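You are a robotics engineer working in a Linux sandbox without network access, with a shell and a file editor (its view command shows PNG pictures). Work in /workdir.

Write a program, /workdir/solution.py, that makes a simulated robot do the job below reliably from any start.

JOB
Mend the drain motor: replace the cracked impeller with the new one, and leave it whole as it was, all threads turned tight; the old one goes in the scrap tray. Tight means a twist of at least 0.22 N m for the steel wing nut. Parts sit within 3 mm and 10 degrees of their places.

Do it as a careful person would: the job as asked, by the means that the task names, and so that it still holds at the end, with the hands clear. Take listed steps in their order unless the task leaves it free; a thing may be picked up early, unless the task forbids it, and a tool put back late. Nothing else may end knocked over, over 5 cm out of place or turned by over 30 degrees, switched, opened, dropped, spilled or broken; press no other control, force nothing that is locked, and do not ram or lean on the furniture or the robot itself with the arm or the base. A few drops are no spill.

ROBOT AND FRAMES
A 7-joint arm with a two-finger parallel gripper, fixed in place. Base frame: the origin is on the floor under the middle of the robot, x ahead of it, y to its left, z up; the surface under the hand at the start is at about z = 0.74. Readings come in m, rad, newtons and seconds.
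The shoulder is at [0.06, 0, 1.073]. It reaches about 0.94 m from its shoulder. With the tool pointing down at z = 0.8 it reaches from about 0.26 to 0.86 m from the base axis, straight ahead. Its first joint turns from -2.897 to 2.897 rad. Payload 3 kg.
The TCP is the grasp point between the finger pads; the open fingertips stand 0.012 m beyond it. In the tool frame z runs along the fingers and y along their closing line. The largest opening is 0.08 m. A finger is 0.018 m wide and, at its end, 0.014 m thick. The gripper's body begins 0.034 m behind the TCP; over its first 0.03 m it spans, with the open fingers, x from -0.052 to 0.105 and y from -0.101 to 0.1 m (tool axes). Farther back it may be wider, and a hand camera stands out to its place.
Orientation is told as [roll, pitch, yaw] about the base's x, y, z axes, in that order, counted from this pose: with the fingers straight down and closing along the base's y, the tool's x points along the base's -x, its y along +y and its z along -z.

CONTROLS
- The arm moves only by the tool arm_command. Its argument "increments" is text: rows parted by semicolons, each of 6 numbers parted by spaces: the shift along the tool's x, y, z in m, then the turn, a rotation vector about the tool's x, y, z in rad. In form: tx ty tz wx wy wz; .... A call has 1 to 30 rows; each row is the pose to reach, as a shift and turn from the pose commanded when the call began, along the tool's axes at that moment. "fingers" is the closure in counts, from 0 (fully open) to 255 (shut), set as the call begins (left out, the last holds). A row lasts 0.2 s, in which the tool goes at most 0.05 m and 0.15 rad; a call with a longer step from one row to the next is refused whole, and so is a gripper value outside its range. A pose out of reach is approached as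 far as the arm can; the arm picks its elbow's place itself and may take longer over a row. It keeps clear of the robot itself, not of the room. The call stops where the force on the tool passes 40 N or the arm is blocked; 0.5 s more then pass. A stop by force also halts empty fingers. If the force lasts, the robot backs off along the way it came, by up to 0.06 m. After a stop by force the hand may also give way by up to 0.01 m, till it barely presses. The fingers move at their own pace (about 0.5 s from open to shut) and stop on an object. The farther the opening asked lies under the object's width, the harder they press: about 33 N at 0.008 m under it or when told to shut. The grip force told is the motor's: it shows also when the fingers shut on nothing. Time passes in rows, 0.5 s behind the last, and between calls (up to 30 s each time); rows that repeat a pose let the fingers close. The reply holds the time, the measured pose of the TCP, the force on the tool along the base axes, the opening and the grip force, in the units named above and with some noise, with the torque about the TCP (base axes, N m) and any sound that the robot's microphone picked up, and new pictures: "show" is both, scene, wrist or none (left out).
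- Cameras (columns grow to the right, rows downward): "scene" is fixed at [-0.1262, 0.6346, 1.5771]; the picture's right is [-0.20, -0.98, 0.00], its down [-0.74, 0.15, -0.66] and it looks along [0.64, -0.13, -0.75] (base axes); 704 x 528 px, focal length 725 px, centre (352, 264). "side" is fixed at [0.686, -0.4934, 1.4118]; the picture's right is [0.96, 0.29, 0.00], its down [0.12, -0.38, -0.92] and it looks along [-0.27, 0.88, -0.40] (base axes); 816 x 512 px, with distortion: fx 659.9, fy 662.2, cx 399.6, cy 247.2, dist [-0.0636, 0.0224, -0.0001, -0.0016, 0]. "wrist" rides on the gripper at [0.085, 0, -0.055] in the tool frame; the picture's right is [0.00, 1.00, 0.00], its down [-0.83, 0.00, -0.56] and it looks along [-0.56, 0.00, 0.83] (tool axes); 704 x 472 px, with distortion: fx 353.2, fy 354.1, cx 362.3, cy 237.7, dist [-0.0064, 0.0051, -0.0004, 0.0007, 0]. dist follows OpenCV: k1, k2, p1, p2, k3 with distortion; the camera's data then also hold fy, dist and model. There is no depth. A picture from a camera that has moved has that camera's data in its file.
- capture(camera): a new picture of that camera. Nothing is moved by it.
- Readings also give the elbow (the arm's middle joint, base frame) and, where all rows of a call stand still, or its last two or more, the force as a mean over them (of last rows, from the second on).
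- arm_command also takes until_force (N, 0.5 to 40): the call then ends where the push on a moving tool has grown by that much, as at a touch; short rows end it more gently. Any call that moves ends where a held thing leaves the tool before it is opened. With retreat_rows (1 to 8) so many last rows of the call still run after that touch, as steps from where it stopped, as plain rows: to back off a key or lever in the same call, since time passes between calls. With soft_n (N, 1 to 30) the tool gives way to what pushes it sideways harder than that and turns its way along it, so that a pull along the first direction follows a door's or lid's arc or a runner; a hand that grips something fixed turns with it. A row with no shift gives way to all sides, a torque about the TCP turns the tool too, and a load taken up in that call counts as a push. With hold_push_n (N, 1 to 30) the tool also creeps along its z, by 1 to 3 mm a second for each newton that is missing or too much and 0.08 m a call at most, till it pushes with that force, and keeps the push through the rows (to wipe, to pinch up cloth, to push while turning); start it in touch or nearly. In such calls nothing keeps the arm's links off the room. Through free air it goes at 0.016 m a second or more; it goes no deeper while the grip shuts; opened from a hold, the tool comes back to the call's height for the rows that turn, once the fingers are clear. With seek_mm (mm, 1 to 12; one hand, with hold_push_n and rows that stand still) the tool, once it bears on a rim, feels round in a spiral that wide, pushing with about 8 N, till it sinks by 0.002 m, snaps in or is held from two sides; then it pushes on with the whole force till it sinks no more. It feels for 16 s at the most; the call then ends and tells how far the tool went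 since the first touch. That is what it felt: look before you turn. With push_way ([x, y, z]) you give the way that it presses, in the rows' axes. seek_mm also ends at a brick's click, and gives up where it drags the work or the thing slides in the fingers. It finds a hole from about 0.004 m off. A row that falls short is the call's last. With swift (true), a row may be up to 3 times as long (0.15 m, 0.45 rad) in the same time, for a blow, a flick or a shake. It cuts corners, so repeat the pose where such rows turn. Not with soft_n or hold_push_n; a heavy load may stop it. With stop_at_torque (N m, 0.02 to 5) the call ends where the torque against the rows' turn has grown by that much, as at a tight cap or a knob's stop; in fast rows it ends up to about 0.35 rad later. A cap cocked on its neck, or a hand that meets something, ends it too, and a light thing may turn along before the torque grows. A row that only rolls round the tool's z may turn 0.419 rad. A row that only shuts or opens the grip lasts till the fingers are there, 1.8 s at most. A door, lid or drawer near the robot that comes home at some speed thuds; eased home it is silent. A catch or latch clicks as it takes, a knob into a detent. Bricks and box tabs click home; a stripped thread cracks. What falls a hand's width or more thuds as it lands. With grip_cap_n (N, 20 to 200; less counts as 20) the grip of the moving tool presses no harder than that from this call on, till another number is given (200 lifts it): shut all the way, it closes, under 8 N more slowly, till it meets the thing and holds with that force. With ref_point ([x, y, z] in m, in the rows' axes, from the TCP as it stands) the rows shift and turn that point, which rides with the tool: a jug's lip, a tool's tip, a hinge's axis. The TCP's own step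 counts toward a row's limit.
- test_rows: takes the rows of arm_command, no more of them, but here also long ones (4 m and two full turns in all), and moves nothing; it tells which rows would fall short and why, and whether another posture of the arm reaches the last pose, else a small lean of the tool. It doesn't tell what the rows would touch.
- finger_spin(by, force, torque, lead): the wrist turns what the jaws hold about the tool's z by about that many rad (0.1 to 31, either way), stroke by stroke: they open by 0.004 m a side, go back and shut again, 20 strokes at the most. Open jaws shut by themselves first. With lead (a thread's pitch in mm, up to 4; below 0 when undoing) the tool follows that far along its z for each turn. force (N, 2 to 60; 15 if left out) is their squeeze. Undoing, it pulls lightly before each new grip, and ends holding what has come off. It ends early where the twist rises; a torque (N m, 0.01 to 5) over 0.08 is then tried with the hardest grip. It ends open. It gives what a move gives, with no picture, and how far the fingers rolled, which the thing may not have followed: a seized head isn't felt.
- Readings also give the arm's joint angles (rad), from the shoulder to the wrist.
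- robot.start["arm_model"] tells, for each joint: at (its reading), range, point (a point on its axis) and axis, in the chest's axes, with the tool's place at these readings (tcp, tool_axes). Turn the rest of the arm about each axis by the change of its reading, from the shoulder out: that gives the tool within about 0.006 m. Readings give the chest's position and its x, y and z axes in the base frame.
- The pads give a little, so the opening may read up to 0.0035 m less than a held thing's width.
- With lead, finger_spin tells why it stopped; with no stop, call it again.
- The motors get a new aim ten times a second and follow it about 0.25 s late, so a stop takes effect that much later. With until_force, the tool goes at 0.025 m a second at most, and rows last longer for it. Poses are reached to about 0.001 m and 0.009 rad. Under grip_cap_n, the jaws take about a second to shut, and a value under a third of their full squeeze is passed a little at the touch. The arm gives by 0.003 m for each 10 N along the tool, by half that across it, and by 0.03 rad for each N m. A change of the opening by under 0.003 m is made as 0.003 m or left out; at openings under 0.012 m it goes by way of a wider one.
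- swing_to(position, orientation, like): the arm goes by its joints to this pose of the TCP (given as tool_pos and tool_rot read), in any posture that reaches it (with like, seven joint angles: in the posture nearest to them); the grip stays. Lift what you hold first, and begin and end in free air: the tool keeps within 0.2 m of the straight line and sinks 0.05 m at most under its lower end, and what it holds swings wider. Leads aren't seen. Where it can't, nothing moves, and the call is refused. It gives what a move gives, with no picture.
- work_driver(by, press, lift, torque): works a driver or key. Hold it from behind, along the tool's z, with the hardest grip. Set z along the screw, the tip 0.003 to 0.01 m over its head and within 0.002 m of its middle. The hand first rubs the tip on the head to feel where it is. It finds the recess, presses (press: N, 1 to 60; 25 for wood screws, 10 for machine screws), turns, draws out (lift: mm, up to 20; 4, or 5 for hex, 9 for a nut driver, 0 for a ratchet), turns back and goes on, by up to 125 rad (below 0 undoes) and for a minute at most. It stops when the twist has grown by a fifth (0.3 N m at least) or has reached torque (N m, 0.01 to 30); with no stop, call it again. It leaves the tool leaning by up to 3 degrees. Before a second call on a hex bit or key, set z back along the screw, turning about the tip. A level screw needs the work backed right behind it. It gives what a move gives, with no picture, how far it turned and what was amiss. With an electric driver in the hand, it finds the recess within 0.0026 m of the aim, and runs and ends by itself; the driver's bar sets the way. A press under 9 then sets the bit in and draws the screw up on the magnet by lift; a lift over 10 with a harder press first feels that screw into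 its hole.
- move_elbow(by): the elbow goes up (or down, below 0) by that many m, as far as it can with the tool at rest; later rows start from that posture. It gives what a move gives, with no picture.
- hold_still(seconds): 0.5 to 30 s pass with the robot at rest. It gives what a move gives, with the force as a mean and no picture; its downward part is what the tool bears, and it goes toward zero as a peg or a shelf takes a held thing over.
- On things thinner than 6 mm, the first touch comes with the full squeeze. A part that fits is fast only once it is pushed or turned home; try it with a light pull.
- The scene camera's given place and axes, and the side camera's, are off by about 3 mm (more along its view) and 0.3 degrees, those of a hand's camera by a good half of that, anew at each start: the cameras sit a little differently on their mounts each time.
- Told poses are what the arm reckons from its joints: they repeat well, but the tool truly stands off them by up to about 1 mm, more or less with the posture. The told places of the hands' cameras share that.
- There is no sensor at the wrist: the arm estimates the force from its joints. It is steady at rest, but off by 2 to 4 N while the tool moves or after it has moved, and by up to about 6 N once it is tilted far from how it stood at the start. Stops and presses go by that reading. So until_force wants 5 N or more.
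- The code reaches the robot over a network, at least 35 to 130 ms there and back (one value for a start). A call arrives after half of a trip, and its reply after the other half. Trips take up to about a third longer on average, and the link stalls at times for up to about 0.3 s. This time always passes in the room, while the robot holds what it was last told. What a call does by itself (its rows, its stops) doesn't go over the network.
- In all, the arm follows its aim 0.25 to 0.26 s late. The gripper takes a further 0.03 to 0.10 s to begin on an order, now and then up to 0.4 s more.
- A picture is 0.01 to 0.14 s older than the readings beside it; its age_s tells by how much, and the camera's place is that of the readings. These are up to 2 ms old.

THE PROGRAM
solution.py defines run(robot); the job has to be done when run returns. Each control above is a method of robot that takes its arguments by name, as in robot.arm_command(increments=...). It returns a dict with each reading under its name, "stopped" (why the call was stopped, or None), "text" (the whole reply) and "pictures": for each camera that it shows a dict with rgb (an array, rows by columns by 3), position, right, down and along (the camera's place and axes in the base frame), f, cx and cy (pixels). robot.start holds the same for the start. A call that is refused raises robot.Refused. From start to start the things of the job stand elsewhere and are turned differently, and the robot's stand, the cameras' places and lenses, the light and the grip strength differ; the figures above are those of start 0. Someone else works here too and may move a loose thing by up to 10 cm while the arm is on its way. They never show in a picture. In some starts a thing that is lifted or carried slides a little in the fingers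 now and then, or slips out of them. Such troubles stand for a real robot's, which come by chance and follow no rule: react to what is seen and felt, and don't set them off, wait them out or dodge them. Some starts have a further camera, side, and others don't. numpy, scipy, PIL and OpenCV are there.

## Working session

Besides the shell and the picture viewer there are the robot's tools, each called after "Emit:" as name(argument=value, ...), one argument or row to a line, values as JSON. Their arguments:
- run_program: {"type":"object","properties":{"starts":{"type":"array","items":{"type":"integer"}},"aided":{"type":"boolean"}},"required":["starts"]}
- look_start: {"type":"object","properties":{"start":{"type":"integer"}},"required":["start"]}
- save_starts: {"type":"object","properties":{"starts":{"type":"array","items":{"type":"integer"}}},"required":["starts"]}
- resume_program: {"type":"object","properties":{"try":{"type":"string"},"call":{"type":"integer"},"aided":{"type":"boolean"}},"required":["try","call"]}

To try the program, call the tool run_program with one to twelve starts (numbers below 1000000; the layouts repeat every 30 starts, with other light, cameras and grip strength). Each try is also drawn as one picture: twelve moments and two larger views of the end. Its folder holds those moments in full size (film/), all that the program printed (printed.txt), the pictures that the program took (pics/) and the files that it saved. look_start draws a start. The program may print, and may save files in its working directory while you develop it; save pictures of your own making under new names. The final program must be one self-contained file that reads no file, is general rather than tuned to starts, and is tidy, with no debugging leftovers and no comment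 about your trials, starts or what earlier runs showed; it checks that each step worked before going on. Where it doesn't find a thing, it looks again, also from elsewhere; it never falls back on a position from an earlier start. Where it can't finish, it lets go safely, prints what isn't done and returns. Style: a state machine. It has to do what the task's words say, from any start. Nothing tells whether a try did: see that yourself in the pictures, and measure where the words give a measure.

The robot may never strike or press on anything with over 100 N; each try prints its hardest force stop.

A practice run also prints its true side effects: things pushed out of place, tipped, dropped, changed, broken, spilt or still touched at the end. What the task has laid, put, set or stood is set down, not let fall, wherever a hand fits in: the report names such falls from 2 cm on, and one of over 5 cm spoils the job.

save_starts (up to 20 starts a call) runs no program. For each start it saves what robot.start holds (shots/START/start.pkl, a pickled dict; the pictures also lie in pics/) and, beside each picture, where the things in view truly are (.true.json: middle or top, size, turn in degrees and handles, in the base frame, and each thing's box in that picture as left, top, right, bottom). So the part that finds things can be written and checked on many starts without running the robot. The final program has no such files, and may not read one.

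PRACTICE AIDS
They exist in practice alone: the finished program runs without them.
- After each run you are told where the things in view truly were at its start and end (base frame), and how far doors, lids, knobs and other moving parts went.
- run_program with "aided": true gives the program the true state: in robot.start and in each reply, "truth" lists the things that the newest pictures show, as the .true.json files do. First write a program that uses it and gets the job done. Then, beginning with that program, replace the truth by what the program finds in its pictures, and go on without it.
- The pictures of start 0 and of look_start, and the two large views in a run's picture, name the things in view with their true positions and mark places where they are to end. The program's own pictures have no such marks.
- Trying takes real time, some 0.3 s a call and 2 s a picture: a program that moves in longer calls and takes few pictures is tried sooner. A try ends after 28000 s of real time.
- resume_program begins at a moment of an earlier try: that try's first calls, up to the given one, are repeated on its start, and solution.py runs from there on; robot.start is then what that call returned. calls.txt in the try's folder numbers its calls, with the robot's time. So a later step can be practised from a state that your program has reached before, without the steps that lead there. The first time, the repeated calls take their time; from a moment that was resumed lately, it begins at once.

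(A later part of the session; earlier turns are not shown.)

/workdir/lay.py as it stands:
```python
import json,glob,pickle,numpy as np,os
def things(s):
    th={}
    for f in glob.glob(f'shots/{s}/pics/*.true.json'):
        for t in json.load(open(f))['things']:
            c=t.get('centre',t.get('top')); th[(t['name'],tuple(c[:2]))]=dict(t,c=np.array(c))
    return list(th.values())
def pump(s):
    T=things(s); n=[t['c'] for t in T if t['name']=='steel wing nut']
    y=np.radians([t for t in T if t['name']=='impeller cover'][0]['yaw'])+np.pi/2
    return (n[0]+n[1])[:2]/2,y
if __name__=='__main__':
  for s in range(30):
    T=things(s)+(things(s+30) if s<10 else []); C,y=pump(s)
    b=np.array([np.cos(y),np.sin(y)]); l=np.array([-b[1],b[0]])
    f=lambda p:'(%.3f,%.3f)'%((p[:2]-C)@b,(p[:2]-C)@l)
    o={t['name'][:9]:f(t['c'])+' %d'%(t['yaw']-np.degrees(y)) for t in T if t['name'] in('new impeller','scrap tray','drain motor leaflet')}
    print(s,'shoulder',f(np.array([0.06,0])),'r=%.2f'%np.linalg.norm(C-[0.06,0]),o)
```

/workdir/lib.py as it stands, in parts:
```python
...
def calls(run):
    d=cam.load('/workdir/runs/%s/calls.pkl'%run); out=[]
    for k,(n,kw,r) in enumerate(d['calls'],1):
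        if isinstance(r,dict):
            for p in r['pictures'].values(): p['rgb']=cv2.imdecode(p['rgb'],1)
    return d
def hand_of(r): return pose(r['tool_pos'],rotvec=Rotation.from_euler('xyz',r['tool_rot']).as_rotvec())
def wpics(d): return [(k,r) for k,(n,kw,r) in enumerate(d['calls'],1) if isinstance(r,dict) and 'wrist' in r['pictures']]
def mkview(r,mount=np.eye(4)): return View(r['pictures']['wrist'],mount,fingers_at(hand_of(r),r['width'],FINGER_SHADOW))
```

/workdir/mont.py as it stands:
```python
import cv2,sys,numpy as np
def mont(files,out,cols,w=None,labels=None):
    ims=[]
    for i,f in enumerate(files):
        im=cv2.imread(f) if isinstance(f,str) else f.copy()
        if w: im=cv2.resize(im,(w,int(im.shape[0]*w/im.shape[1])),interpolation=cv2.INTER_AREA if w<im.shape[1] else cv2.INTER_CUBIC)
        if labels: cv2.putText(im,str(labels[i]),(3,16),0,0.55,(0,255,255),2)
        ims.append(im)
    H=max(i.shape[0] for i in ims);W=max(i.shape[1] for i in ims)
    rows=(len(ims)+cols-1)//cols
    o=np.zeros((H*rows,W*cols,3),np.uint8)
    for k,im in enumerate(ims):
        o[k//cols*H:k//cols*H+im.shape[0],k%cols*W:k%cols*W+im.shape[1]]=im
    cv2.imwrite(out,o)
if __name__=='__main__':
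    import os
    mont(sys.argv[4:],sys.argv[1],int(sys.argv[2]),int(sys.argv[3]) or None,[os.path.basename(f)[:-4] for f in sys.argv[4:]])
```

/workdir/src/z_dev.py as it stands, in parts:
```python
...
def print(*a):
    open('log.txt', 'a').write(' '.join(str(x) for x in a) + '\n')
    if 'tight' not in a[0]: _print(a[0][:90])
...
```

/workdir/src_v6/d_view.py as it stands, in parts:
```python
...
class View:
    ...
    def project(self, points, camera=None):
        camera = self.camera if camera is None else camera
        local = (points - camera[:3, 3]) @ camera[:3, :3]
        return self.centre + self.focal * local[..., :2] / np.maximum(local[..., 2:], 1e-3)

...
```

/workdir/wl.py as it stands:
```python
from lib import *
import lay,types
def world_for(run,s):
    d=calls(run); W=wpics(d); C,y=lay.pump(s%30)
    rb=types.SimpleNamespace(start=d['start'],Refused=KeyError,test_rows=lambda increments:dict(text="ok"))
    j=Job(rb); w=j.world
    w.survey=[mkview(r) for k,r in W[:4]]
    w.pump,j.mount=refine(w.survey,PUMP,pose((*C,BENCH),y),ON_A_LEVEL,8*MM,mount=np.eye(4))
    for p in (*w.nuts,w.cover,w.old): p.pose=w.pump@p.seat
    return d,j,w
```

```bash
cd /workdir; sed -n 250,345p runs/031_start310/log.txt | cut -c1-170; cat src/d_view.py
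```

```text
      twist 0.42
      turn -0.15 False 0.84 [1.4, -0.1, -1.3] 0.0141 0.0
      twist 0.49
      turn -0.15 False 0.89 [0.2, -1.4, 2.2] 0.0141 0.0
      twist 0.73
      true twist 0.65
The left wing nut is tight, with 0.65 N m.
 697.5 s  confirm left wing nut #367 cpu 67
      #368 pic 
      sight left wing nut [0.49, 0.69] [-0.2 -0.4] 31.7
 698.3 s  choose left wing nut #368 cpu 67
 698.3 s  approach right wing nut #368 cpu 67
      grip right wing nut room 20.0 awk 1.09 w 14 5.0
      #370 pic 
      sight right wing nut [0.29, 0.41, 0.54] [-108.6   22.7] -9.4
 704.5 s  choose right wing nut #370 cpu 83
 704.5 s  search right wing nut #370 cpu 83
      #373 pic 
      #375 pic 
      #377 pic 
      #379 pic 
      spot [-0.177 -0.008  0.007] 0.177
      spot [-0.273  0.123  0.007] 0.105
      #381 pic 
      #383 pic 
      #385 pic 
        cand 0.26 [-0.054  0.358  0.75 ] 4.0 True True False
        cand 0.0 [0.231 0.511 0.872] 0.0 True True False
        cand 0.37 [-0.156  0.377  0.741] 125.0 False True False
        cand 0.35 [-0.069  0.429  0.752] 83.0 True True False
        cand 0.35 [-0.138  0.388  0.746] 121.0 True True False
        cand 0.32 [-0.131  0.397  0.743] 124.0 False True False
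        cand 0.37 [-0.148  0.422  0.752] 126.0 True True False
        cand 0.29 [-0.131  0.381  0.75 ] 117.0 True True False
        cand 0.31 [-0.157  0.377  0.747] 127.0 True True False
        cand 0.4 [-0.16   0.372  0.746] 96.0 True True False
        cand 0.41 [-0.136  0.45   0.751] 4.0 True True False
        cand 0.43 [-0.132  0.461  0.752] 7.0 True True False
        cand 0.4 [-0.131  0.462  0.752] 6.0 True True False
        cand 0.36 [-0.096  0.445  0.748] 114.0 True True False
      search right wing nut 0.5
      #387 pic 
      #389 pic 
      #391 pic 
        cand 0.36 [-0.055  0.362  0.75 ] 2.0 True True False
        cand 0.18 [0.239 0.519 0.866] 5.0 True True False
        cand 0.54 [0.07  0.432 0.75 ] 0.0 True True True
        cand 0.55 [0.07  0.432 0.75 ] 1.0 True True True
        cand 0.54 [0.07  0.432 0.75 ] 0.0 True True True
        cand 0.3 [0.079 0.429 0.744] 117.0 True True True
        cand 0.54 [0.07  0.432 0.75 ] 0.0 True True True
        cand 0.54 [0.07  0.432 0.75 ] 1.0 True True True
        cand 0.54 [0.07  0.432 0.75 ] 0.0 True True True
        cand 0.28 [0.063 0.434 0.751] 83.0 True True True
        cand 0.54 [0.07  0.432 0.75 ] 0.0 True True True
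        cand 0.54 [0.07  0.432 0.75 ] 1.0 True True True
        cand 0.26 [0.065 0.426 0.751] 86.0 True True True
        cand 0.33 [0.077 0.433 0.742] 81.0 False True True
        cand 0.55 [0.07  0.432 0.75 ] 2.0 True True True
        cand 0.5 [0.07  0.432 0.752] 11.0 True True True
        cand 0.55 [0.07  0.432 0.75 ] 1.0 True True True
        cand 0.55 [0.07  0.432 0.75 ] 1.0 True True True
        cand 0.45 [0.07  0.431 0.749] 12.0 True True True
        cand 0.48 [0.07  0.432 0.751] 9.0 True True True
      search right wing nut 0.6
      found right wing nut BENCH [0.0698 0.4319 0.7505] 0.0 None
 795.7 s  choose right wing nut #391 cpu 124
 795.7 s  approach right wing nut #391 cpu 124
      grip right wing nut room 20.0 awk 0 w 14 0.0
      #393 pic 
      sight right wing nut [0.63, 0.63] [ 0.3 -0.3] 0.3
      #395 pic 
      sight right wing nut [0.62, 0.63] [ 0.5 -0. ] 0.4
 813.4 s  grasp right wing nut #395 cpu 125
 819.4 s  lift right wing nut #399 cpu 125
      #402 pic 
      hold right wing nut 0.69 [ 0.6 -0.1  0.2] [-0.   -0.01 -0.  ] 0.0133 
 823.3 s  choose right wing nut #402 cpu 125
 823.3 s  fit right wing nut #402 cpu 125
      #404 pic 
      hold right wing nut 0.72 [ 1.  -0.4  0.3] [ 0.   -0.01 -0.01] 0.0133 
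      #406 stop: stopped in row 3: the force on the tool changed by as much as was asked; the commanded pose now lies on the ro
      fit 11.1 [-0.5 -0.1]
      #407 pic 
      hold right wing nut 0.68 [ 0.6 -0.2  0.2] [ 0.    0.   -0.01] 0.0133 
      fit 11.1 [-0.5 -0. ]
      #408 stop: stopped in row 5: it sank and bears again, or is held from two sides; the commanded pose is now the measured o
      fit 5.9 [1.2 0.3]
      fit 5.9 [1.2 0.3]
 837.8 s  engage right wing nut #408 cpu 125
      turn -3.14 False 0.09 [1.7, -2.7, 6.3] 0.0129 5.5
      pull 0.0
 846.7 s  run_down right wing nut #413 cpu 125
      turn -3.14 False 0.07 [2.0, -1.9, -0.2] 0.0129 5.0
      turn -3.14 False 0.19 [1.8, 1.8, 1.7] 0.0129 4.5
      turn -3.14 False 0.1 [2.3, 1.7, 0.5] 0.0129 4.0


# ------------------------------------------------------------------ vision

class View:
    """One picture, freed of distortion, with its camera, its edges and its colours."""

    BINS = 12
    EDGE = 0.02
    WOOD = (0.19, 0.29)     # the bench's log(red / green) and log(green / blue), to balance the colours by

    def __init__(self, picture, mount=np.eye(4), blockers=(), frame=np.eye(4)):
        self.focal = np.array([picture["f"], picture.get("fy", picture["f"])])
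        self.centre = np.array([picture["cx"], picture["cy"]]) - 0.5
        lens = np.array([[self.focal[0], 0, self.centre[0]], [0, self.focal[1], self.centre[1]], [0, 0, 1]])
        rgb = np.asarray(picture["rgb"], np.float32)
        self.size = np.array(rgb.shape[1::-1])
        maps = cv2.initUndistortRectifyMap(lens, np.array(picture.get("dist", np.zeros(5)), float),
                                           None, lens, rgb.shape[1::-1], cv2.CV_32FC1)
        rgb = cv2.remap(rgb, *maps, cv2.INTER_CUBIC, borderMode=cv2.BORDER_REPLICATE)
        self.rgb = cv2.GaussianBlur(np.clip(rgb, 0, 255), (0, 0), 0.8)
        told = pose(picture["position"])
        told[:3, :3] = np.array([picture["right"], picture["down"], picture["along"]]).T
        self.told = np.linalg.inv(frame) @ told
        self.camera = self.told @ mount
        self.blockers = list(blockers)
        self.tone = np.log(self.rgb + 30)
        self.dx = cv2.Sobel(self.tone, cv2.CV_32F, 1, 0, scale=1 / 8)
        self.dy = cv2.Sobel(self.tone, cv2.CV_32F, 0, 1, scale=1 / 8)
        red, green, blue = np.moveaxis(np.log(self.rgb + 4), -1, 0)
        warm, sandy = red - green, green - blue
        wood = (np.abs(warm - self.WOOD[0]) < 0.12) & (np.abs(sandy - self.WOOD[1]) < 0.13)
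        if wood.mean() > 0.1:
            warm, sandy = warm - np.median(warm[wood]) + self.WOOD[0], sandy - np.median(sandy[wood]) + self.WOOD[1]
        self.tints = (ANY + GREY * ((warm + sandy < 0.27) & (np.abs(warm) < 0.2)) + RED * (warm > 0.55)
                      + YELLOW * ((sandy > 0.5) & (warm < 0.4) & (warm > 0) & (sandy > 2 * warm))
                      + BROWN * ((warm > 0.1) & (warm < 0.4) & (sandy > 0.18))).astype(np.uint8)

    @property
    def eye(self):
        return self.camera[:3, 3]

    def project(self, points, camera=None):
        camera = self.camera if camera is None else camera
        local = (points - camera[:3, 3]) @ camera[:3, :3]
        return self.centre + self.focal * local[..., :2] / np.maximum(local[..., 2:], 1e-3)

    def scale(self, point):
        """Pixels per metre at a point."""
        return self.focal[0] / max((point - self.eye) @ self.camera[:3, 2], 0.03)

    def inside(self, pixels, border=3):
        return np.all((pixels >= border) & (pixels < self.size - 1 - border), axis=-1)

    def cells(self, pixels):
        column, row = np.moveaxis(np.clip(np.round(pixels), 0, self.size - 1).astype(int), -1, 0)
        return row, column

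    def tinted(self, points, tint):
        """Which points are in the picture at a spot of this colour."""
        pixels = self.project(points)
        return self.inside(pixels) & (self.tints[self.cells(pixels)] & tint > 0)

    def shows(self, points, blockers=()):
        """Which points lie in the picture and are not hidden."""
        seen = self.inside(self.project(points))
        for shape, where in (*self.blockers, *blockers):
            seen[seen] = ~shape.hides(where, self.eye, points[seen])
        return seen

    def covered(self, things):
        """Which pixels show one of the things, or lie close by."""
        mask = np.zeros(self.size[::-1], np.uint8)
        for shape, placed in things:
            for solid in shape.solids:
                pixels = np.clip(self.project(apply(placed, solid.corners)), -9000, 9000)
                cv2.fillConvexPoly(mask, cv2.convexHull(np.int32(pixels)), 1)
        return cv2.dilate(mask, cv2.getStructuringElement(cv2.MORPH_ELLIPSE, (17, 17))) > 0

    def changes(self, earlier, centre, moved):
        """How much the picture differs near each pixel from an earlier one from the same place; nan at the moved things."""
        points = centre + 0.1 * np.array([(1, 0, 0), (0, 1, 0), (-1, 0, 0), (0, -1, 0)])
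        warp = cv2.getPerspectiveTransform(*(np.float32(view.project(points)) for view in (earlier, self)))
        change = self.tone - cv2.warpPerspective(earlier.tone, warp, self.tone.shape[1::-1], borderMode=cv2.BORDER_REPLICATE)
        unknown = self.covered([*moved, *self.blockers, *earlier.blockers])
        change[unknown] = np.median(change, axis=(0, 1))
        change = cv2.GaussianBlur(np.abs(change - cv2.GaussianBlur(change, (0, 0), 12)).max(axis=2), (0, 0), 3)
        return np.where(unknown, np.nan, cv2.dilate(change, np.ones((9, 9), np.uint8)))

    def outline(self, shape, placed, blockers=(), most=600):
        """The part's visible edge samples: their indices, pixels and normals, and the share in view."""
        index = shape.facing_edges(placed, self.eye)
        index = index[np.linspace(0, len(index) - 1, min(len(index), most)).astype(int)]
        index = index[~shape.hides(placed, self.eye, apply(placed, shape.points[index]))]
        seen = self.shows(apply(placed, shape.points[index]), blockers)
        index = index[seen]
        pixels = self.project(apply(placed, shape.points[index]))
        along = unit(self.project(apply(placed, shape.points[index] + 0.1 * MM * shape.tangents[index])) - pixels)
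        return index, pixels, np.c_[-along[:, 1], along[:, 0]], seen.sum() / max(len(seen), 1)

    def responses(self, slack):
        """For each edge direction, how much it stands out within so many pixels."""
        xx, xy, yy = (np.mean(a * b, axis=2) for a, b in ((self.dx, self.dx), (self.dx, self.dy), (self.dy, self.dy)))
        strength = (xx + yy) / (xx + yy + self.EDGE ** 2)
        direction = np.arctan2(2 * xy, xx - yy)
        patch = np.ones((2 * slack + 1, 2 * slack + 1), np.uint8)
        maps = np.array([cv2.dilate(strength * np.maximum(np.cos(direction - angle), 0) ** 4, patch)
                         for angle in np.arange(self.BINS, dtype=np.float32) * 2 * np.pi / self.BINS])
        return maps - 0.7 * maps.mean(axis=0)

    def nearest_edges(self, pixels, normals, reach):
        """Offsets along the normals to the likeliest edges, and the trust in each."""
        steps = np.arange(-reach - 1, reach + 1.01, 0.5)
        lines = (pixels[:, None] + steps[:, None] * normals[:, None]).astype(np.float32)
        dx, dy = (cv2.remap(image, lines, None, cv2.INTER_LINEAR) for image in (self.dx, self.dy))
        nx, ny = normals[:, :1, None], normals[:, 1:, None]
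        across = np.sqrt(np.mean((dx * nx + dy * ny) ** 2, axis=2))
        along = np.sqrt(np.mean((dx * ny - dy * nx) ** 2, axis=2))
        before, middle, after = across[:, :-2], across[:, 1:-1], across[:, 2:]
        peak = (middle >= before) & (middle > after) & (middle > 1.5 * along[:, 1:-1])
        strength = peak * middle / (middle + self.EDGE)
        best = np.argmax(strength * np.exp(-0.5 * (steps[1:-1] / reach) ** 2), axis=1)
        at = np.arange(len(pixels)), best
        bend = np.minimum(before[at] - 2 * middle[at] + after[at], -1e-9)
        return steps[1:-1][best] + 0.25 * np.clip((before[at] - after[at]) / bend, -1, 1), strength[at]

    def tint_share(self, shape, index, inner):
        """The share of the part's coloured samples that show their colour at the given points."""
        tints = shape.tints[index]
        hits = (self.tints[self.cells(self.project(inner))] & tints) > 0
        return (hits.sum(axis=-1) + 1) / (np.count_nonzero(tints) + 1)

    def match(self, shape, placed, blockers=()):
        """How well the picture bears out the part at this pose, from 0 to 1."""
        index, pixels, normals, share = self.outline(shape, placed, blockers)
        if len(index) < 20:
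            return 0.0
        leeway = 0.8 + 0.3 * MM * self.scale(placed[:3, 3])
        offsets, trust = self.nearest_edges(pixels, normals, np.ceil(2 * leeway))
        edges = np.mean(np.minimum(trust / 0.4, 1) * np.exp(-0.5 * (offsets / leeway) ** 2))
        return edges * self.tint_share(shape, index, apply(placed, shape.inner[index])) ** 0.5 * min(1, share / 0.4)


def refine(views, shape, placed, spread, slack, blockers=(), mount=None):
    """Fits a part's pose to the edges in the views.

    spread tells how far the pose may be off (shift and turn, base axes) and slack
    how far its edges may be, in metres. With a mount, the hand camera's mount is
    fitted too. Gives the pose and the mount.
    """
    spread = np.r_[spread, MOUNT_SPREAD if mount is not None else np.zeros(6)]
    free = np.flatnonzero(spread)
    change = np.zeros(12)

    def posed(values):
        return nudged(placed, values[:6]), None if mount is None else nudged(mount, values[6:])

    def pixels_of(view, points, values):
        where, mounted = posed(values)
        return view.project(apply(where, points), None if mounted is None else view.told @ mounted)

    for share in (1, 1, 0.5, 0.25, 0, 0):
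        where, mounted = posed(change)
        rows = []
        for view in views:
            if mounted is not None:
                view.camera = view.told @ mounted
            index, pixels, normals, _ = view.outline(shape, where, blockers)
            if len(index):
                reach = np.ceil(max(2, share * slack * view.scale(where[:3, 3])))
                offsets, trust = view.nearest_edges(pixels, normals, reach)
                slopes = [np.sum((pixels_of(view, shape.points[index], change + 1e-6 * step) - pixels) * normals, axis=1)
                          for step in np.eye(12)[free]]
                rows.append((np.transpose(slopes) / 1e-6, offsets, trust, np.full(len(index), reach)))
        if not rows:
            break
        slopes, offsets, trust, reach = map(np.concatenate, zip(*rows))
        step = np.zeros(len(free))
        for width in (1.0, 0.6, 0.4, 0.4, 0.4):
            weights = trust ** 2 / (1 + ((slopes @ step - offsets) / (width * reach)) ** 2) ** 2 / reach ** 2
            step = np.linalg.solve(slopes.T @ (slopes * weights[:, None]) + np.diag(spread[free] ** -2.0),
                                   slopes.T @ (weights * offsets) - change[free] / spread[free] ** 2)
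        change[free] += step
    return posed(change)


def best_fits(view, shape, guesses, spread, slack, blockers=()):
    """Refines each guess; gives (match, pose) pairs, the best first."""
    fits = [refine([view], shape, guess, spread, slack, blockers)[0] for guess in guesses]
    return sorted(((view.match(shape, placed, blockers), placed) for placed in fits), key=itemgetter(0), reverse=True)


def search(view, shape, anchor, rests, centre, radius, blockers=(), floors=np.asarray, tries=6):
    """Looks for a part in a circle; gives (match, pose) pairs, the best first.

    rests are the poses that the part may have, up to a shift. The shifts are level,
    unless floors raises them. anchor is a point of the part and the colour that the
    picture must show there. So many tries are refined for each tilt among the rests.
    """
    step = min(0.07 * shape.radius, 8 * MM)
    point, tint = np.asarray(anchor[0]) * MM, anchor[1]
    spots = floors(grid(centre, radius + np.linalg.norm(point), step))
    coloured = cv2.dilate(view.tints & tint, np.ones((3, 3), np.uint8))
    responses, tiles, found = cache(view.responses), {}, []
    for rest in rests:
        offset = apply(rest, point)
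        level = round(offset[2], 3)
        if level not in tiles:
            likely = spots[coloured[view.cells(view.project(spots + level * UP))] > 0]
            likely = likely[view.shows(likely + level * UP, blockers)]
            tile = np.unique(np.round(likely / (0.25 * (view.eye[2] - level))), axis=0, return_inverse=True)[1].ravel()
            tiles[level] = [likely[tile == number] for number in np.unique(tile)]
        for places in tiles[level]:
            places = places[np.linalg.norm((places - offset - centre) * LEVEL, axis=1) <= radius]
            if not len(places):
                continue
            middle = places.mean(axis=0)
            placed = shifted(rest, middle - offset * LEVEL)
            index, _, normals, _ = view.outline(shape, placed, most=240)
            if len(index) < 20:
                continue
            shifts = (places - middle)[:, None]
            pixels = view.project(apply(placed, shape.points[index]) + shifts)
            bins = np.round(np.arctan2(normals[:, 1], normals[:, 0]) * view.BINS / np.pi).astype(int) % view.BINS
            slack = int(np.ceil(1.5 ** np.round(np.log(0.7 * step * view.scale(placed[:3, 3])) / np.log(1.5))))
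            scores = np.mean(responses(slack)[(bins, *view.cells(pixels))] * view.inside(pixels), axis=1)
            scores *= view.tint_share(shape, index, apply(placed, shape.inner[index]) + shifts)
            found.append((scores.max(), shifted(placed, shifts[scores.argmax(), 0])))
    chosen = []
    for _, placed in sorted(found, key=itemgetter(0), reverse=True):
        rivals = [other for other in chosen if abs(other[2, 2] - placed[2, 2]) < 1e-3]
        if len(rivals) < tries and all(apart(placed, other) > 4 * step or turn_between(placed, other) > 0.3 for other in rivals):
            chosen.append(placed)
    fits = best_fits(view, shape, chosen, ON_A_LEVEL, 2 * step, blockers)
    for changes in (np.outer(np.arange(-3, 4) * 0.12, np.eye(6)[5]), np.pad(grid((0, 0), 2.2 * step, 1.5 * step), [(0, 0), (0, 3)])):
        nearby = [nudged(placed, change) for _, placed in fits[:1] for change in changes]
        fits[:1] = best_fits(view, shape, nearby, ON_A_LEVEL, step, blockers)[:1]
    return fits


def find_leaflets(views, pump):
    """The leaflets behind the pump, by the long edges where the bench turns white."""
    step = 3 * MM
    depths, widths = np.arange(0.06, 0.33, step), np.arange(-0.8, 0.5, step)
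    points = apply(pump, np.stack(np.meshgrid(depths, widths, [0.0], indexing="ij"), axis=-1)[:, :, 0])
    before, behind = (points + pump[:3, 0] * shift for shift in (-7 * MM, 5 * MM))
    edge = np.any([view.tinted(before, BROWN) & view.tinted(behind, GREY) for view in views], axis=0)
    bench = np.any([view.tinted(behind, BROWN) for view in views], axis=0)
    evidence = np.float32(np.where(edge, 1.0, -0.5 * bench))
    length = int((LEAFLET.high[1] - LEAFLET.low[1]) / step)
    leaflets = []
    for _ in range(2):
        lines = []
        for yaw in np.radians(np.arange(-10, 10.5, 1.0)):
            line = np.zeros((2 * int(length * 0.1) + 1, length), np.float32)
            across = np.arange(length)
            line[len(line) // 2 - np.round(np.tan(yaw) * (across - length // 2)).astype(int), across] = 1 / length
            support = cv2.filter2D(evidence, -1, line, borderType=cv2.BORDER_CONSTANT)
            support = cv2.blur(support, (1, 3))
            row, column = np.unravel_index(support.argmax(), support.shape)
            lines.append((support[row, column], depths[row], widths[column], yaw))
        support, depth, width, yaw = max(lines)
        if support > 0.15:
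            leaflets.append((LEAFLET, pump @ pose((depth, width, 0), yaw)))
            evidence[:, np.abs(widths - width) < LEAFLET.high[1]] = -0.2
    return leaflets
```

```bash
cd /workdir; sed -n 88,112p runs/031_start310/log.txt | cut -c1-170; cat lib.py; python3 - <<'E'
from lib import *
d=calls('031_start310')
T=[]
for k in (170,370,389,393):
    for j in range(k-2,k+3):
        n,kw,r=d['calls'][j-1]
        if isinstance(r,dict) and r['pictures']:
            im=cv2.imdecode(r['pictures']['wrist']['rgb'],1)[...,::-1].copy(); cv2.putText(im,str(j),(5,25),0,.8,(0,255,255),2); T.append(im); print(j,r['tool_pos']); break
cv2.imwrite('o.png',np.vstack([np.hstack(T[:2]),np.hstack(T[2:4])]))
E
```

```text
      turn 3.14 False -0.05 [1.2, 0.2, -0.3] 0.0133 5.2
      pull 0.0
      turn 3.14 False 0.0 [-1.0, 1.4, -0.2] 0.0133 5.7
      pull 0.0
      turn 3.14 False -0.09 [1.4, 0.8, 1.0] 0.0129 6.2
      pull 2.7
 295.9 s  lift right wing nut #160 cpu 32
      #162 pic 
      hold right wing nut 0.71 [ 0.9  0.  -0.5] [-0.   -0.02  0.  ] 0.0129 
 297.9 s  choose right wing nut #162 cpu 33
 297.9 s  park right wing nut #162 cpu 33
      #165 pic 
      hold right wing nut 0.74 [ 1.  -0.3 -0.2] [ 0.   -0.01  0.01] 0.0129 
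      #167 stop: stopped in row 11: the force on the tool changed by as much as was asked; the commanded pose now lies on the r
      down True 0.5 0.0
 311.2 s  confirm right wing nut #169 cpu 33
      #170 pic 
      sight right wing nut [0.57, 0.59, 0.62] [-124.6  -71.1] 8.7
 312.0 s  choose right wing nut #170 cpu 52
 312.0 s  approach cover #170 cpu 52
      grip cover room 19.8 awk 0.0 w 27 0.0
      #172 pic 
      sight cover [0.8, 0.8] [-0.1  0.1] 0.1
      #174 pic 
      sight cover [0.78, 0.78] [-0.  -0.1] 0.0
for _f in ('a_head','b_geom','c_models','d_view','e_arm','f_plan','g_job'): exec(open('/workdir/src/%s.py'%_f).read())
import cam,time,sys
from mont import mont
np.set_printoptions(precision=3,suppress=True,linewidth=200)
def tool(p,rpy):
    T=pose(p); T[:3,:3]=Rotation.from_euler('xyz',rpy).as_matrix()@np.diag([-1.,1,-1]); return T
def fingers(T,w): return [(FINGER_SHADOW,T@pose((0,w/2,0))),(FINGER_SHADOW,T@pose((0,-w/2,0),np.pi))]
def over(v,items,s=2,pad=15,blockers=(),crop=True,rot=True):
    im=(255*(v.rgb[:,:,::-1]/255.)**0.8).astype(np.uint8); im=cv2.resize(im,None,fx=s,fy=s,interpolation=cv2.INTER_CUBIC); U=[]
    for k,(sh,T) in enumerate(items):
        idx,uv,n,_=v.outline(sh,T,[x for j,x in enumerate(items) if j!=k]+list(blockers)); U.append(uv)
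        for u in uv: cv2.circle(im,tuple(np.round(((u+0.5)*s-0.5)*16).astype(int)),14,(0,255,0),-1,cv2.LINE_AA,4)
    U=np.concatenate(U) if U else []
    if crop and len(U):
        lo=np.maximum(U.min(0)-pad,0).astype(int)*s; hi=(U.max(0)+pad).astype(int)*s; im=im[lo[1]:hi[1],lo[0]:hi[0]]
    return cv2.rotate(im,cv2.ROTATE_180) if rot else im
log=print
def calls(run):
    d=cam.load('/workdir/runs/%s/calls.pkl'%run); out=[]
    for k,(n,kw,r) in enumerate(d['calls'],1):
        if isinstance(r,dict):
            for p in r['pictures'].values(): p['rgb']=cv2.imdecode(p['rgb'],1)
    return d
def hand_of(r): return pose(r['tool_pos'],rotvec=Rotation.from_euler('xyz',r['tool_rot']).as_rotvec())
def wpics(d): return [(k,r) for k,(n,kw,r) in enumerate(d['calls'],1) if isinstance(r,dict) and 'wrist' in r['pictures']]
def mkview(r,mount=np.eye(4)): return View(r['pictures']['wrist'],mount,fingers_at(hand_of(r),r['width'],FINGER_SHADOW))Traceback (most recent call last):
  File "<stdin>", line 8, in <module>
cv2.error: OpenCV(4.12.0) /io/opencv/modules/imgcodecs/src/loadsave.cpp:1268: error: (-215:Assertion failed) buf.checkVector(1, CV_8U) > 0 in function 'imdecode_'
```

View /workdir/o.png

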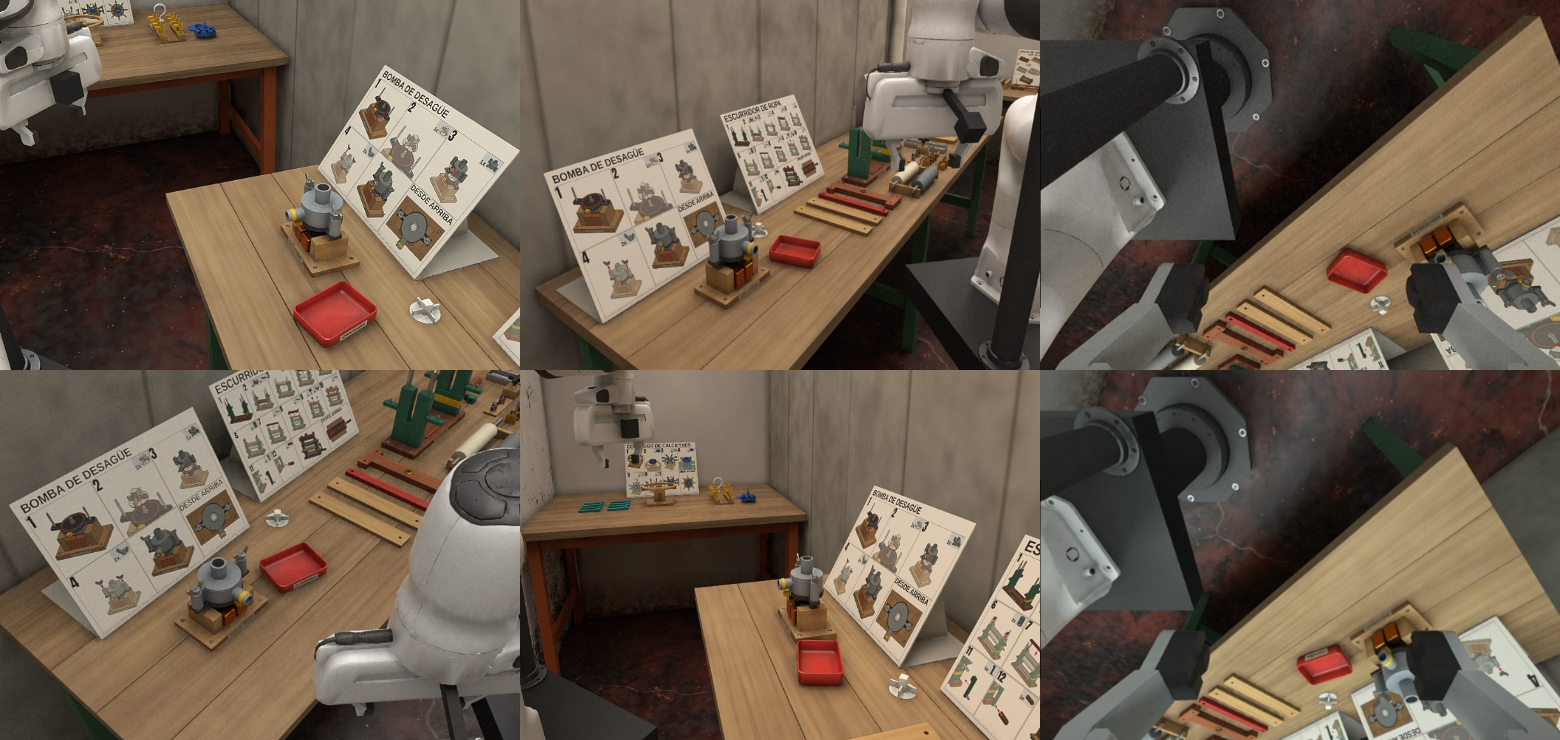

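```bash
cd /workdir; python3 - <<'E'
from wl import *
d,j,w=world_for('031_start310',310)
T=[]
for k in (170,393):
    r=d['calls'][k-1][2]; v=mkview(r,j.mount); im=np.ascontiguousarray(r['pictures']['wrist']['rgb'][...,::-1])
    for p,c in (((0.0698,0.4319,0.75),(0,255,0)),((0.0698-.1246,0.4319-.0711,0.75),(0,0,255))):
        cv2.circle(im,tuple(int(x) for x in v.project(np.array(p))),45,c,1)
    T.append(im); print(r['tool_pos'])
cv2.imwrite('o.png',np.hstack(T))
E
```

```text
[0.0712, 0.4314, 0.8459]
[0.0697, 0.4319, 0.8453]
```

View /workdir/o.png

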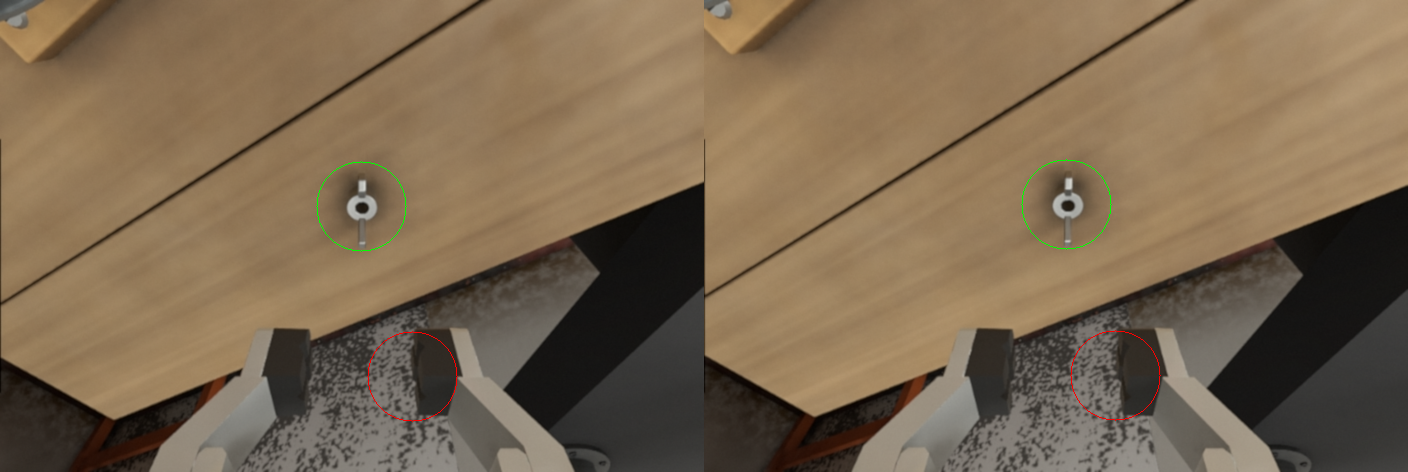

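```bash
cd /workdir; cat snap.py t36.py; sed -n 60,193p src/b_geom.py; cat src/c_models.py
```

```text
from wl import *
import pickle
_D={}
def load(run):
    if run not in _D: _D.clear(); _D[run]=calls(run),pickle.load(open('/workdir/snap_%s.pkl'%run,'rb'))
    return _D[run]
def restore(run,i):
    d,S=load(run); s=S[i]; W=wpics(d)
    rb=types.SimpleNamespace(start=d['start'],Refused=KeyError,test_rows=lambda increments:dict(text="ok"))
    j=Job(rb); w=j.world; a=j.arm
    j.mount=s['mount']; w.pump=s['pump']; w.leaflets=[(LEAFLET,p) for p in s['leaflets']]; j.survey_hands=s['hands']
    w.survey=[mkview(r,j.mount) for k,r in W[:4]]
    first=next(x for x in S if x['state']=='choose')
    w.surveyed=[(STAND,w.pump),*w.leaflets]+[(p.shape,q[1]) for p,q in zip(w.parts,first['parts']) if q[0]!='LOST']
    for p,(pl,po,ne) in zip(w.parts,s['parts']): p.place,p.pose,p.near=Place[pl],po,ne
    w.failed_hands,w.false_sightings=list(s["failed"]),list(s["false"])
    a.aim,a.hand,a.width,a.opening=s['aim'],s['hand'],s['width'],s['opening']
    j.part=None if s['part'] is None else w.parts[s['part']]; j.goal=s['goal'] and Place[s['goal']]
    j.grip=s['grip'] and Grip(**s['grip']); j.held=s['held']; j.planned=s['planned']
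    end=S[i+1]['k'] if i+1<len(S) else 10**6
    pics=[(k,r) for k,r in W if s['k']<k<=end]
    return j,w,pics
def truth(part,pics,w):
    key={'left':'steel','righ':'steel','cove':'impeller c'}.get(part.name[:4],part.name[:5]); out=[]
    for k,r in pics:
        for t in r.get('truth',[]):
            if t['name'].startswith(key) and 'centre' in t:
                if part in w.nuts:
                    o=w.nuts[1-w.nuts.index(part)]
                    if np.linalg.norm(o.middle(o.pose)-t['centre'])<0.012: continue
                out=[np.array(t['centre']),t.get('tilt')]
    return out
from snap import *
import lib
lib.log=lambda *a:None
for run in sys.argv[1:]:
    d,S=load(run); last=None
    for i,s in enumerate(S):
        if s['state']=='search' and i+1<len(S) and S[i+1]['k']-s['k']>8:
            j,w,pics=restore(run,i); p=w.lost(); T=truth(p,pics,w)
            if not T or last is not None and np.allclose(T[0],last): continue
            last=T[0]; w.false_sightings=[]
            V=[mkview(r,j.mount) for k,r in pics]; w.compare(V[:4])
            sp=[*islice(w.changed_spots(),4),p.near,p.pose[:3,3]]
            c=min(sp,key=lambda x:np.linalg.norm((x-T[0])*LEVEL))
            G=[V[k:k+3] for k in range(4,len(V),3)]
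            g=min(G,key=lambda g:np.linalg.norm((np.mean([v.eye for v in g],0)-c)[:2]))
            t=time.time(); m,P=w.locate(p,g,c,0.1)
            print(run,i,p.name,T,'->',round(m,2),P is not None and (p.middle(P),round(np.degrees(tilt_of(P)))),'%.1fs'%(time.time()-t),flush=True)
    points = np.stack(np.meshgrid(line, line, [0.0]), axis=-1).reshape(-1, 3)
    return points[np.linalg.norm(points, axis=1) <= radius] + [centre[0], centre[1], 0.0]


def all_round(placed, period=2 * np.pi, step=0.13):
    """The pose turned about the upright through the origin, for all yaws of one period."""
    count = int(np.ceil(period / step))
    return [pose(yaw=period * (number - count // 2) / count) @ placed for number in range(count)]


class Prism:
    """A convex outline drawn out along one axis; lengths are given in mm."""

    def __init__(self, outline, low, high, axis=2, tint=0, smooth=False, drawn=True):
        outline = np.asarray(outline, float) * MM
        order = np.roll([0, 1, 2], axis + 1)
        count = len(outline)
        bottom = np.c_[outline, np.full(count, low * MM)]
        top = np.c_[outline, np.full(count, high * MM)]
        side = np.roll(outline, -1, axis=0) - outline
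        outward = np.c_[unit(np.c_[side[:, 1], -side[:, 0]]), np.zeros(count)]
        caps = np.tile(UP, (count, 1))
        self.corners = np.r_[bottom, top][:, order]
        self.normals = np.r_[outward, [UP, -UP]][:, order]
        self.offsets = np.r_[np.sum(outward * bottom, axis=1), high * MM, -low * MM]
        self.starts = np.r_[top, bottom, bottom][:, order]
        self.ends = np.r_[np.roll(top, -1, axis=0), np.roll(bottom, -1, axis=0), top][:, order]
        self.faces = np.stack([np.r_[outward, outward, outward][:, order],
                               np.r_[caps, -caps, np.roll(outward, 1, axis=0)][:, order]])
        self.sharp = np.r_[np.ones(2 * count, bool), np.full(count, not smooth)]
        self.flat, self.tint, self.drawn = high == low, tint, drawn

    def samples(self, spacing):
        """Points along the edges with their tangents, their two faces and their kind."""
        edges = np.arange(len(self.starts) // (3 if self.flat else 1))
        along = self.ends - self.starts
        counts = np.maximum(1, np.round(np.linalg.norm(along[edges], axis=1) / spacing)).astype(int)
        index = np.repeat(edges, counts)
        share = np.concatenate([(np.arange(count) + 0.5) / count for count in counts])
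        points = self.starts[index] + share[:, None] * along[index]
        inner = points + 0.2 * (self.corners.mean(axis=0) - points)
        return (points, unit(along[index]), self.faces[0, index], self.faces[1, index],
                self.sharp[index], inner, np.full(len(index), self.tint))

    def blocks(self, eye, points):
        """Which of the points, given as columns, this prism hides from the eye."""
        rate = self.normals @ (points - eye[:, None])
        room = self.offsets - 0.25 * MM - self.normals @ eye
        cut = room[:, None] / np.where(np.abs(rate) < 1e-12, 1e-12, rate)
        enter = np.where(rate < 0, cut, 0.0).max(axis=0)
        leave = np.where(rate < 0, 1.0, cut).min(axis=0)
        return enter < np.minimum(leave, 1.0)

    def distance(self, points):
        """A lower bound of the distance of points, given as columns, from the prism; below 0 inside it."""
        return (self.normals @ points - self.offsets[:, None]).max(axis=0)


def box(x, y, z, **options):
    return Prism([(x[0], y[0]), (x[1], y[0]), (x[1], y[1]), (x[0], y[1])], *z, **options)


def rod(radius, low, high, at=(0, 0), **options):
    angles = np.linspace(0, 2 * np.pi, 32 if radius > 8 else 20, endpoint=False)
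    return Prism(at + radius * np.c_[np.cos(angles), np.sin(angles)], low, high, smooth=True, **options)


def disc(radius, height, at=(0, 0), **options):
    return rod(radius, height, height, at, **options)


def mirrored(outline):
    return (np.asarray(outline) * [-1, 1])[::-1]


class Shape:
    """A rigid part made of prisms, with sample points along its edges."""

    def __init__(self, prisms, spacing):
        self.solids = [prism for prism in prisms if not prism.flat]
        drawn = [prism.samples(spacing * MM) for prism in prisms if prism.drawn]
        (self.points, self.tangents, self.left, self.right,
         self.sharp, self.inner, self.tints) = map(np.concatenate, zip(*drawn))
        self.corners = np.concatenate([solid.corners for solid in self.solids])
        frame = np.concatenate([self.corners, *(solid.samples(4 * MM)[0] for solid in self.solids)])
        self.frame = frame[np.unique(np.round(frame / (3 * MM)), axis=0, return_index=True)[1]]
        self.low, self.high = self.corners.min(axis=0), self.corners.max(axis=0)
        self.centre, self.radius = (self.low + self.high) / 2, np.linalg.norm(self.high - self.low) / 2

    @staticmethod
    def local(placed, points):
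        """The points in the part's frame, as columns."""
        return placed[:3, :3].T @ points.T - (placed[:3, 3] @ placed[:3, :3])[:, None]

    def hides(self, placed, eye, points):
        """Which of the points the part hides from the eye."""
        eye, points = self.local(placed, eye[None])[:, 0], self.local(placed, points)
        rays, towards = points - eye[:, None], self.centre - eye
        hidden = towards @ towards - (towards @ rays) ** 2 / np.sum(rays ** 2, axis=0) < self.radius ** 2
        if hidden.any():
            hidden[hidden] = np.any([solid.blocks(eye, points[:, hidden]) for solid in self.solids], axis=0)
        return hidden

    def distance(self, placed, points, limit=0.05):
        """Each point's distance from the part, as far as the limit."""
        points = self.local(placed, points)
        near = np.all((points > self.low[:, None] - limit) & (points < self.high[:, None] + limit), axis=0)
        result = np.full(len(near), limit)
        if near.any():
            points = points[:, near]
            result[near] = np.minimum(limit, np.min([solid.distance(points) for solid in self.solids], axis=0))
        return result

    def facing_edges(self, placed, eye):
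        """Indices of the edge samples that are creases or contours as seen from the eye."""
        towards = apply(np.linalg.inv(placed), eye) - self.points
        left = np.sum(towards * self.left, axis=1) > 0
        right = np.sum(towards * self.right, axis=1) > 0
        return np.flatnonzero(np.where(self.sharp, left | right, left != right))


def gap(movers, obstacles, limit=0.03):
    """The least distance between two lists of (shape, pose), as far as the limit."""
    for (shape, placed), (other, where) in product(movers, obstacles):
        reach = max(limit, 0)
        if np.linalg.norm(apply(placed, shape.centre) - apply(where, other.centre)) < shape.radius + other.radius + reach:
            between = np.linalg.inv(placed) @ where
            limit = min(limit, shape.distance(np.linalg.inv(between), other.frame, reach).min(),
                        other.distance(between, shape.frame, reach).min())
    return limit


def lowest(things):
    return min(apply(placed, shape.corners)[:, 2].min() for shape, placed in things)


# ------------------------------------------------------------------ models
# The pump's frame has its origin on the bench under the shaft, and x away from the outlet.
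# The hand's frame has its origin at the TCP, z up the wrist and x away from the camera.

GREY, RED, YELLOW, BROWN, ANY = 1, 2, 4, 8, 16
SIDES = (1, -1)
PLATE_TOP, STUD_SPACING, STUD_TOP, SHAFT_FOOT, SHAFT_TOP, NUT_SEAT = 84, 58, 132.7, 86, 103.5, 122
BASE_TOP, CRADLE_TOP, THREAD, TRAY_FLOOR = 12.4, 61, 6, 4


def stand_prisms():
    prisms = [box((-48, 48), (-80, 80), (0, BASE_TOP)), box((-38, 33), (-31, 31), (12, 60), drawn=False),
              rod(42, 76, PLATE_TOP), disc(31.8, 84.3), disc(38.2, 84.3), disc(7.2, SHAFT_FOOT),
              box((-3, 3), (-3, 3), (SHAFT_FOOT, SHAFT_TOP)), box((-56, -39), (-7, 7), (77, PLATE_TOP), tint=YELLOW)]
    for side in SIDES:
        prisms += [disc(3.6, 12.9, (37.7, side * 69)), disc(3.6, 12.9, (-37.7, side * 69)),
                   box((-33.4, 33.4), sorted((side * 30.7, side * 54.8)), (BASE_TOP, CRADLE_TOP)),
                   box((-10.4, 10.4), sorted((side * 38, side * 68.2)), (76, PLATE_TOP)),
                   rod(2.9, PLATE_TOP, STUD_TOP, (0, side * STUD_SPACING))]
    return prisms


def cover_prisms(foot=0):
    top = foot + 37.7
    prisms = [rod(39, foot, top, tint=GREY), rod(14.3, top, foot + 70, tint=GREY), disc(10.9, foot + 70),
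              rod(11.1, -70, -36, (0, foot + 18), axis=0), rod(12.1, -64, -56, (0, foot + 18), axis=0, tint=YELLOW)]
    for side in SIDES:
        prisms += [rod(9.9, foot, top, (0, side * STUD_SPACING), tint=GREY), disc(3.7, top, (0, side * STUD_SPACING)),
                   box((-3, 3), sorted((side * 37, side * 50)), (foot, top))]
    return prisms


def nut_prisms():
    wing = [(6.2, 1.7), (12.6, 3.7), (18.9, 12.1), (19.1, 21), (14.2, 21), (5.6, 11)]
    return [rod(7.3, 0, 10.9), disc(3.5, 10.9),
            Prism(wing, -1.4, 1.4, axis=0), Prism(mirrored(wing), -1.4, 1.4, axis=0)]


def impeller_prisms(tint):
    prisms = [rod(26, 0, 2.2, tint=tint), box((-7.2, 7.2), (-7.2, 7.2), (2.2, 28), tint=tint)]
    for side in SIDES:
        span = sorted((side * 7.2, side * 25.8))
        prisms += [box(span, (-1.4, 1.4), (2.2, 14.3)), box((-1.4, 1.4), span, (2.2, 14.3))]
    return prisms


def tray_prisms():
    def rim(half_x, half_y, radius):
        angles = (np.arange(4)[:, None] + np.linspace(0, 1, 4)).ravel() * np.pi / 2
        corners = np.repeat([(1, 1), (-1, 1), (-1, -1), (1, -1)], 4, axis=0) * [half_x - radius, half_y - radius]
        return Prism(corners + radius * np.c_[np.cos(angles), np.sin(angles)], 27, 27, tint=RED)

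    prisms = [rim(58.3, 43.5, 11), box((-58, 58), (-43, 43), (0, TRAY_FLOOR), drawn=False)]
    for side in SIDES:
        prisms += [box(sorted((side * 55, side * 59)), (-44, 44), (0, 26), drawn=False),
                   box((-59, 59), sorted((side * 40, side * 44)), (0, 26), drawn=False)]
    return prisms


def finger_prisms(pad=0):
    return [box((-9 - pad, 9 + pad), (0, 14 + pad), (-12 - pad, 9 + pad)),
            Prism([(0, 9), (15 + pad, 5), (27 + pad, 36), (9, 36)], -10 - pad, 10 + pad, axis=0)]


STAND = Shape(stand_prisms(), 3)
COVER = Shape(cover_prisms(), 3)
PUMP = Shape(stand_prisms() + cover_prisms(PLATE_TOP), 3)
NUT = Shape(nut_prisms(), 1)
OLD_IMPELLER = Shape(impeller_prisms(BROWN), 2)
NEW_IMPELLER = Shape(impeller_prisms(GREY), 2)
TRAY = Shape(tray_prisms(), 3)
LEAFLET = Shape([Prism([(0, 0), (265, 139), (0, 193)], -210, 210, axis=1)], 20)
FINGER = Shape(finger_prisms(), 20)
FINGER_SHADOW = Shape(finger_prisms(1), 20)
HAND = Shape([box((-21, 21), (-103, 103), (34, 60)), box((-32, 32), (-103, 103), (50, 125)),
              box((30, 52), (-17, 17), (45, 85)), box((-105, -68), (-13, 13), (42, 83)),
              box((-90, -30), (-13, 13), (70, 105)), box((-40, 40), (0, 90), (115, 150)), rod(48, 105, 260)], 20)
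WRIST = Shape([rod(55, -90, 90, axis=1)], 20)


def fingers_at(hand, opening, shape=FINGER):
    return [(shape, hand @ pose(yaw=turn) @ pose((0, opening / 2, 0))) for turn in (0, np.pi)]
```

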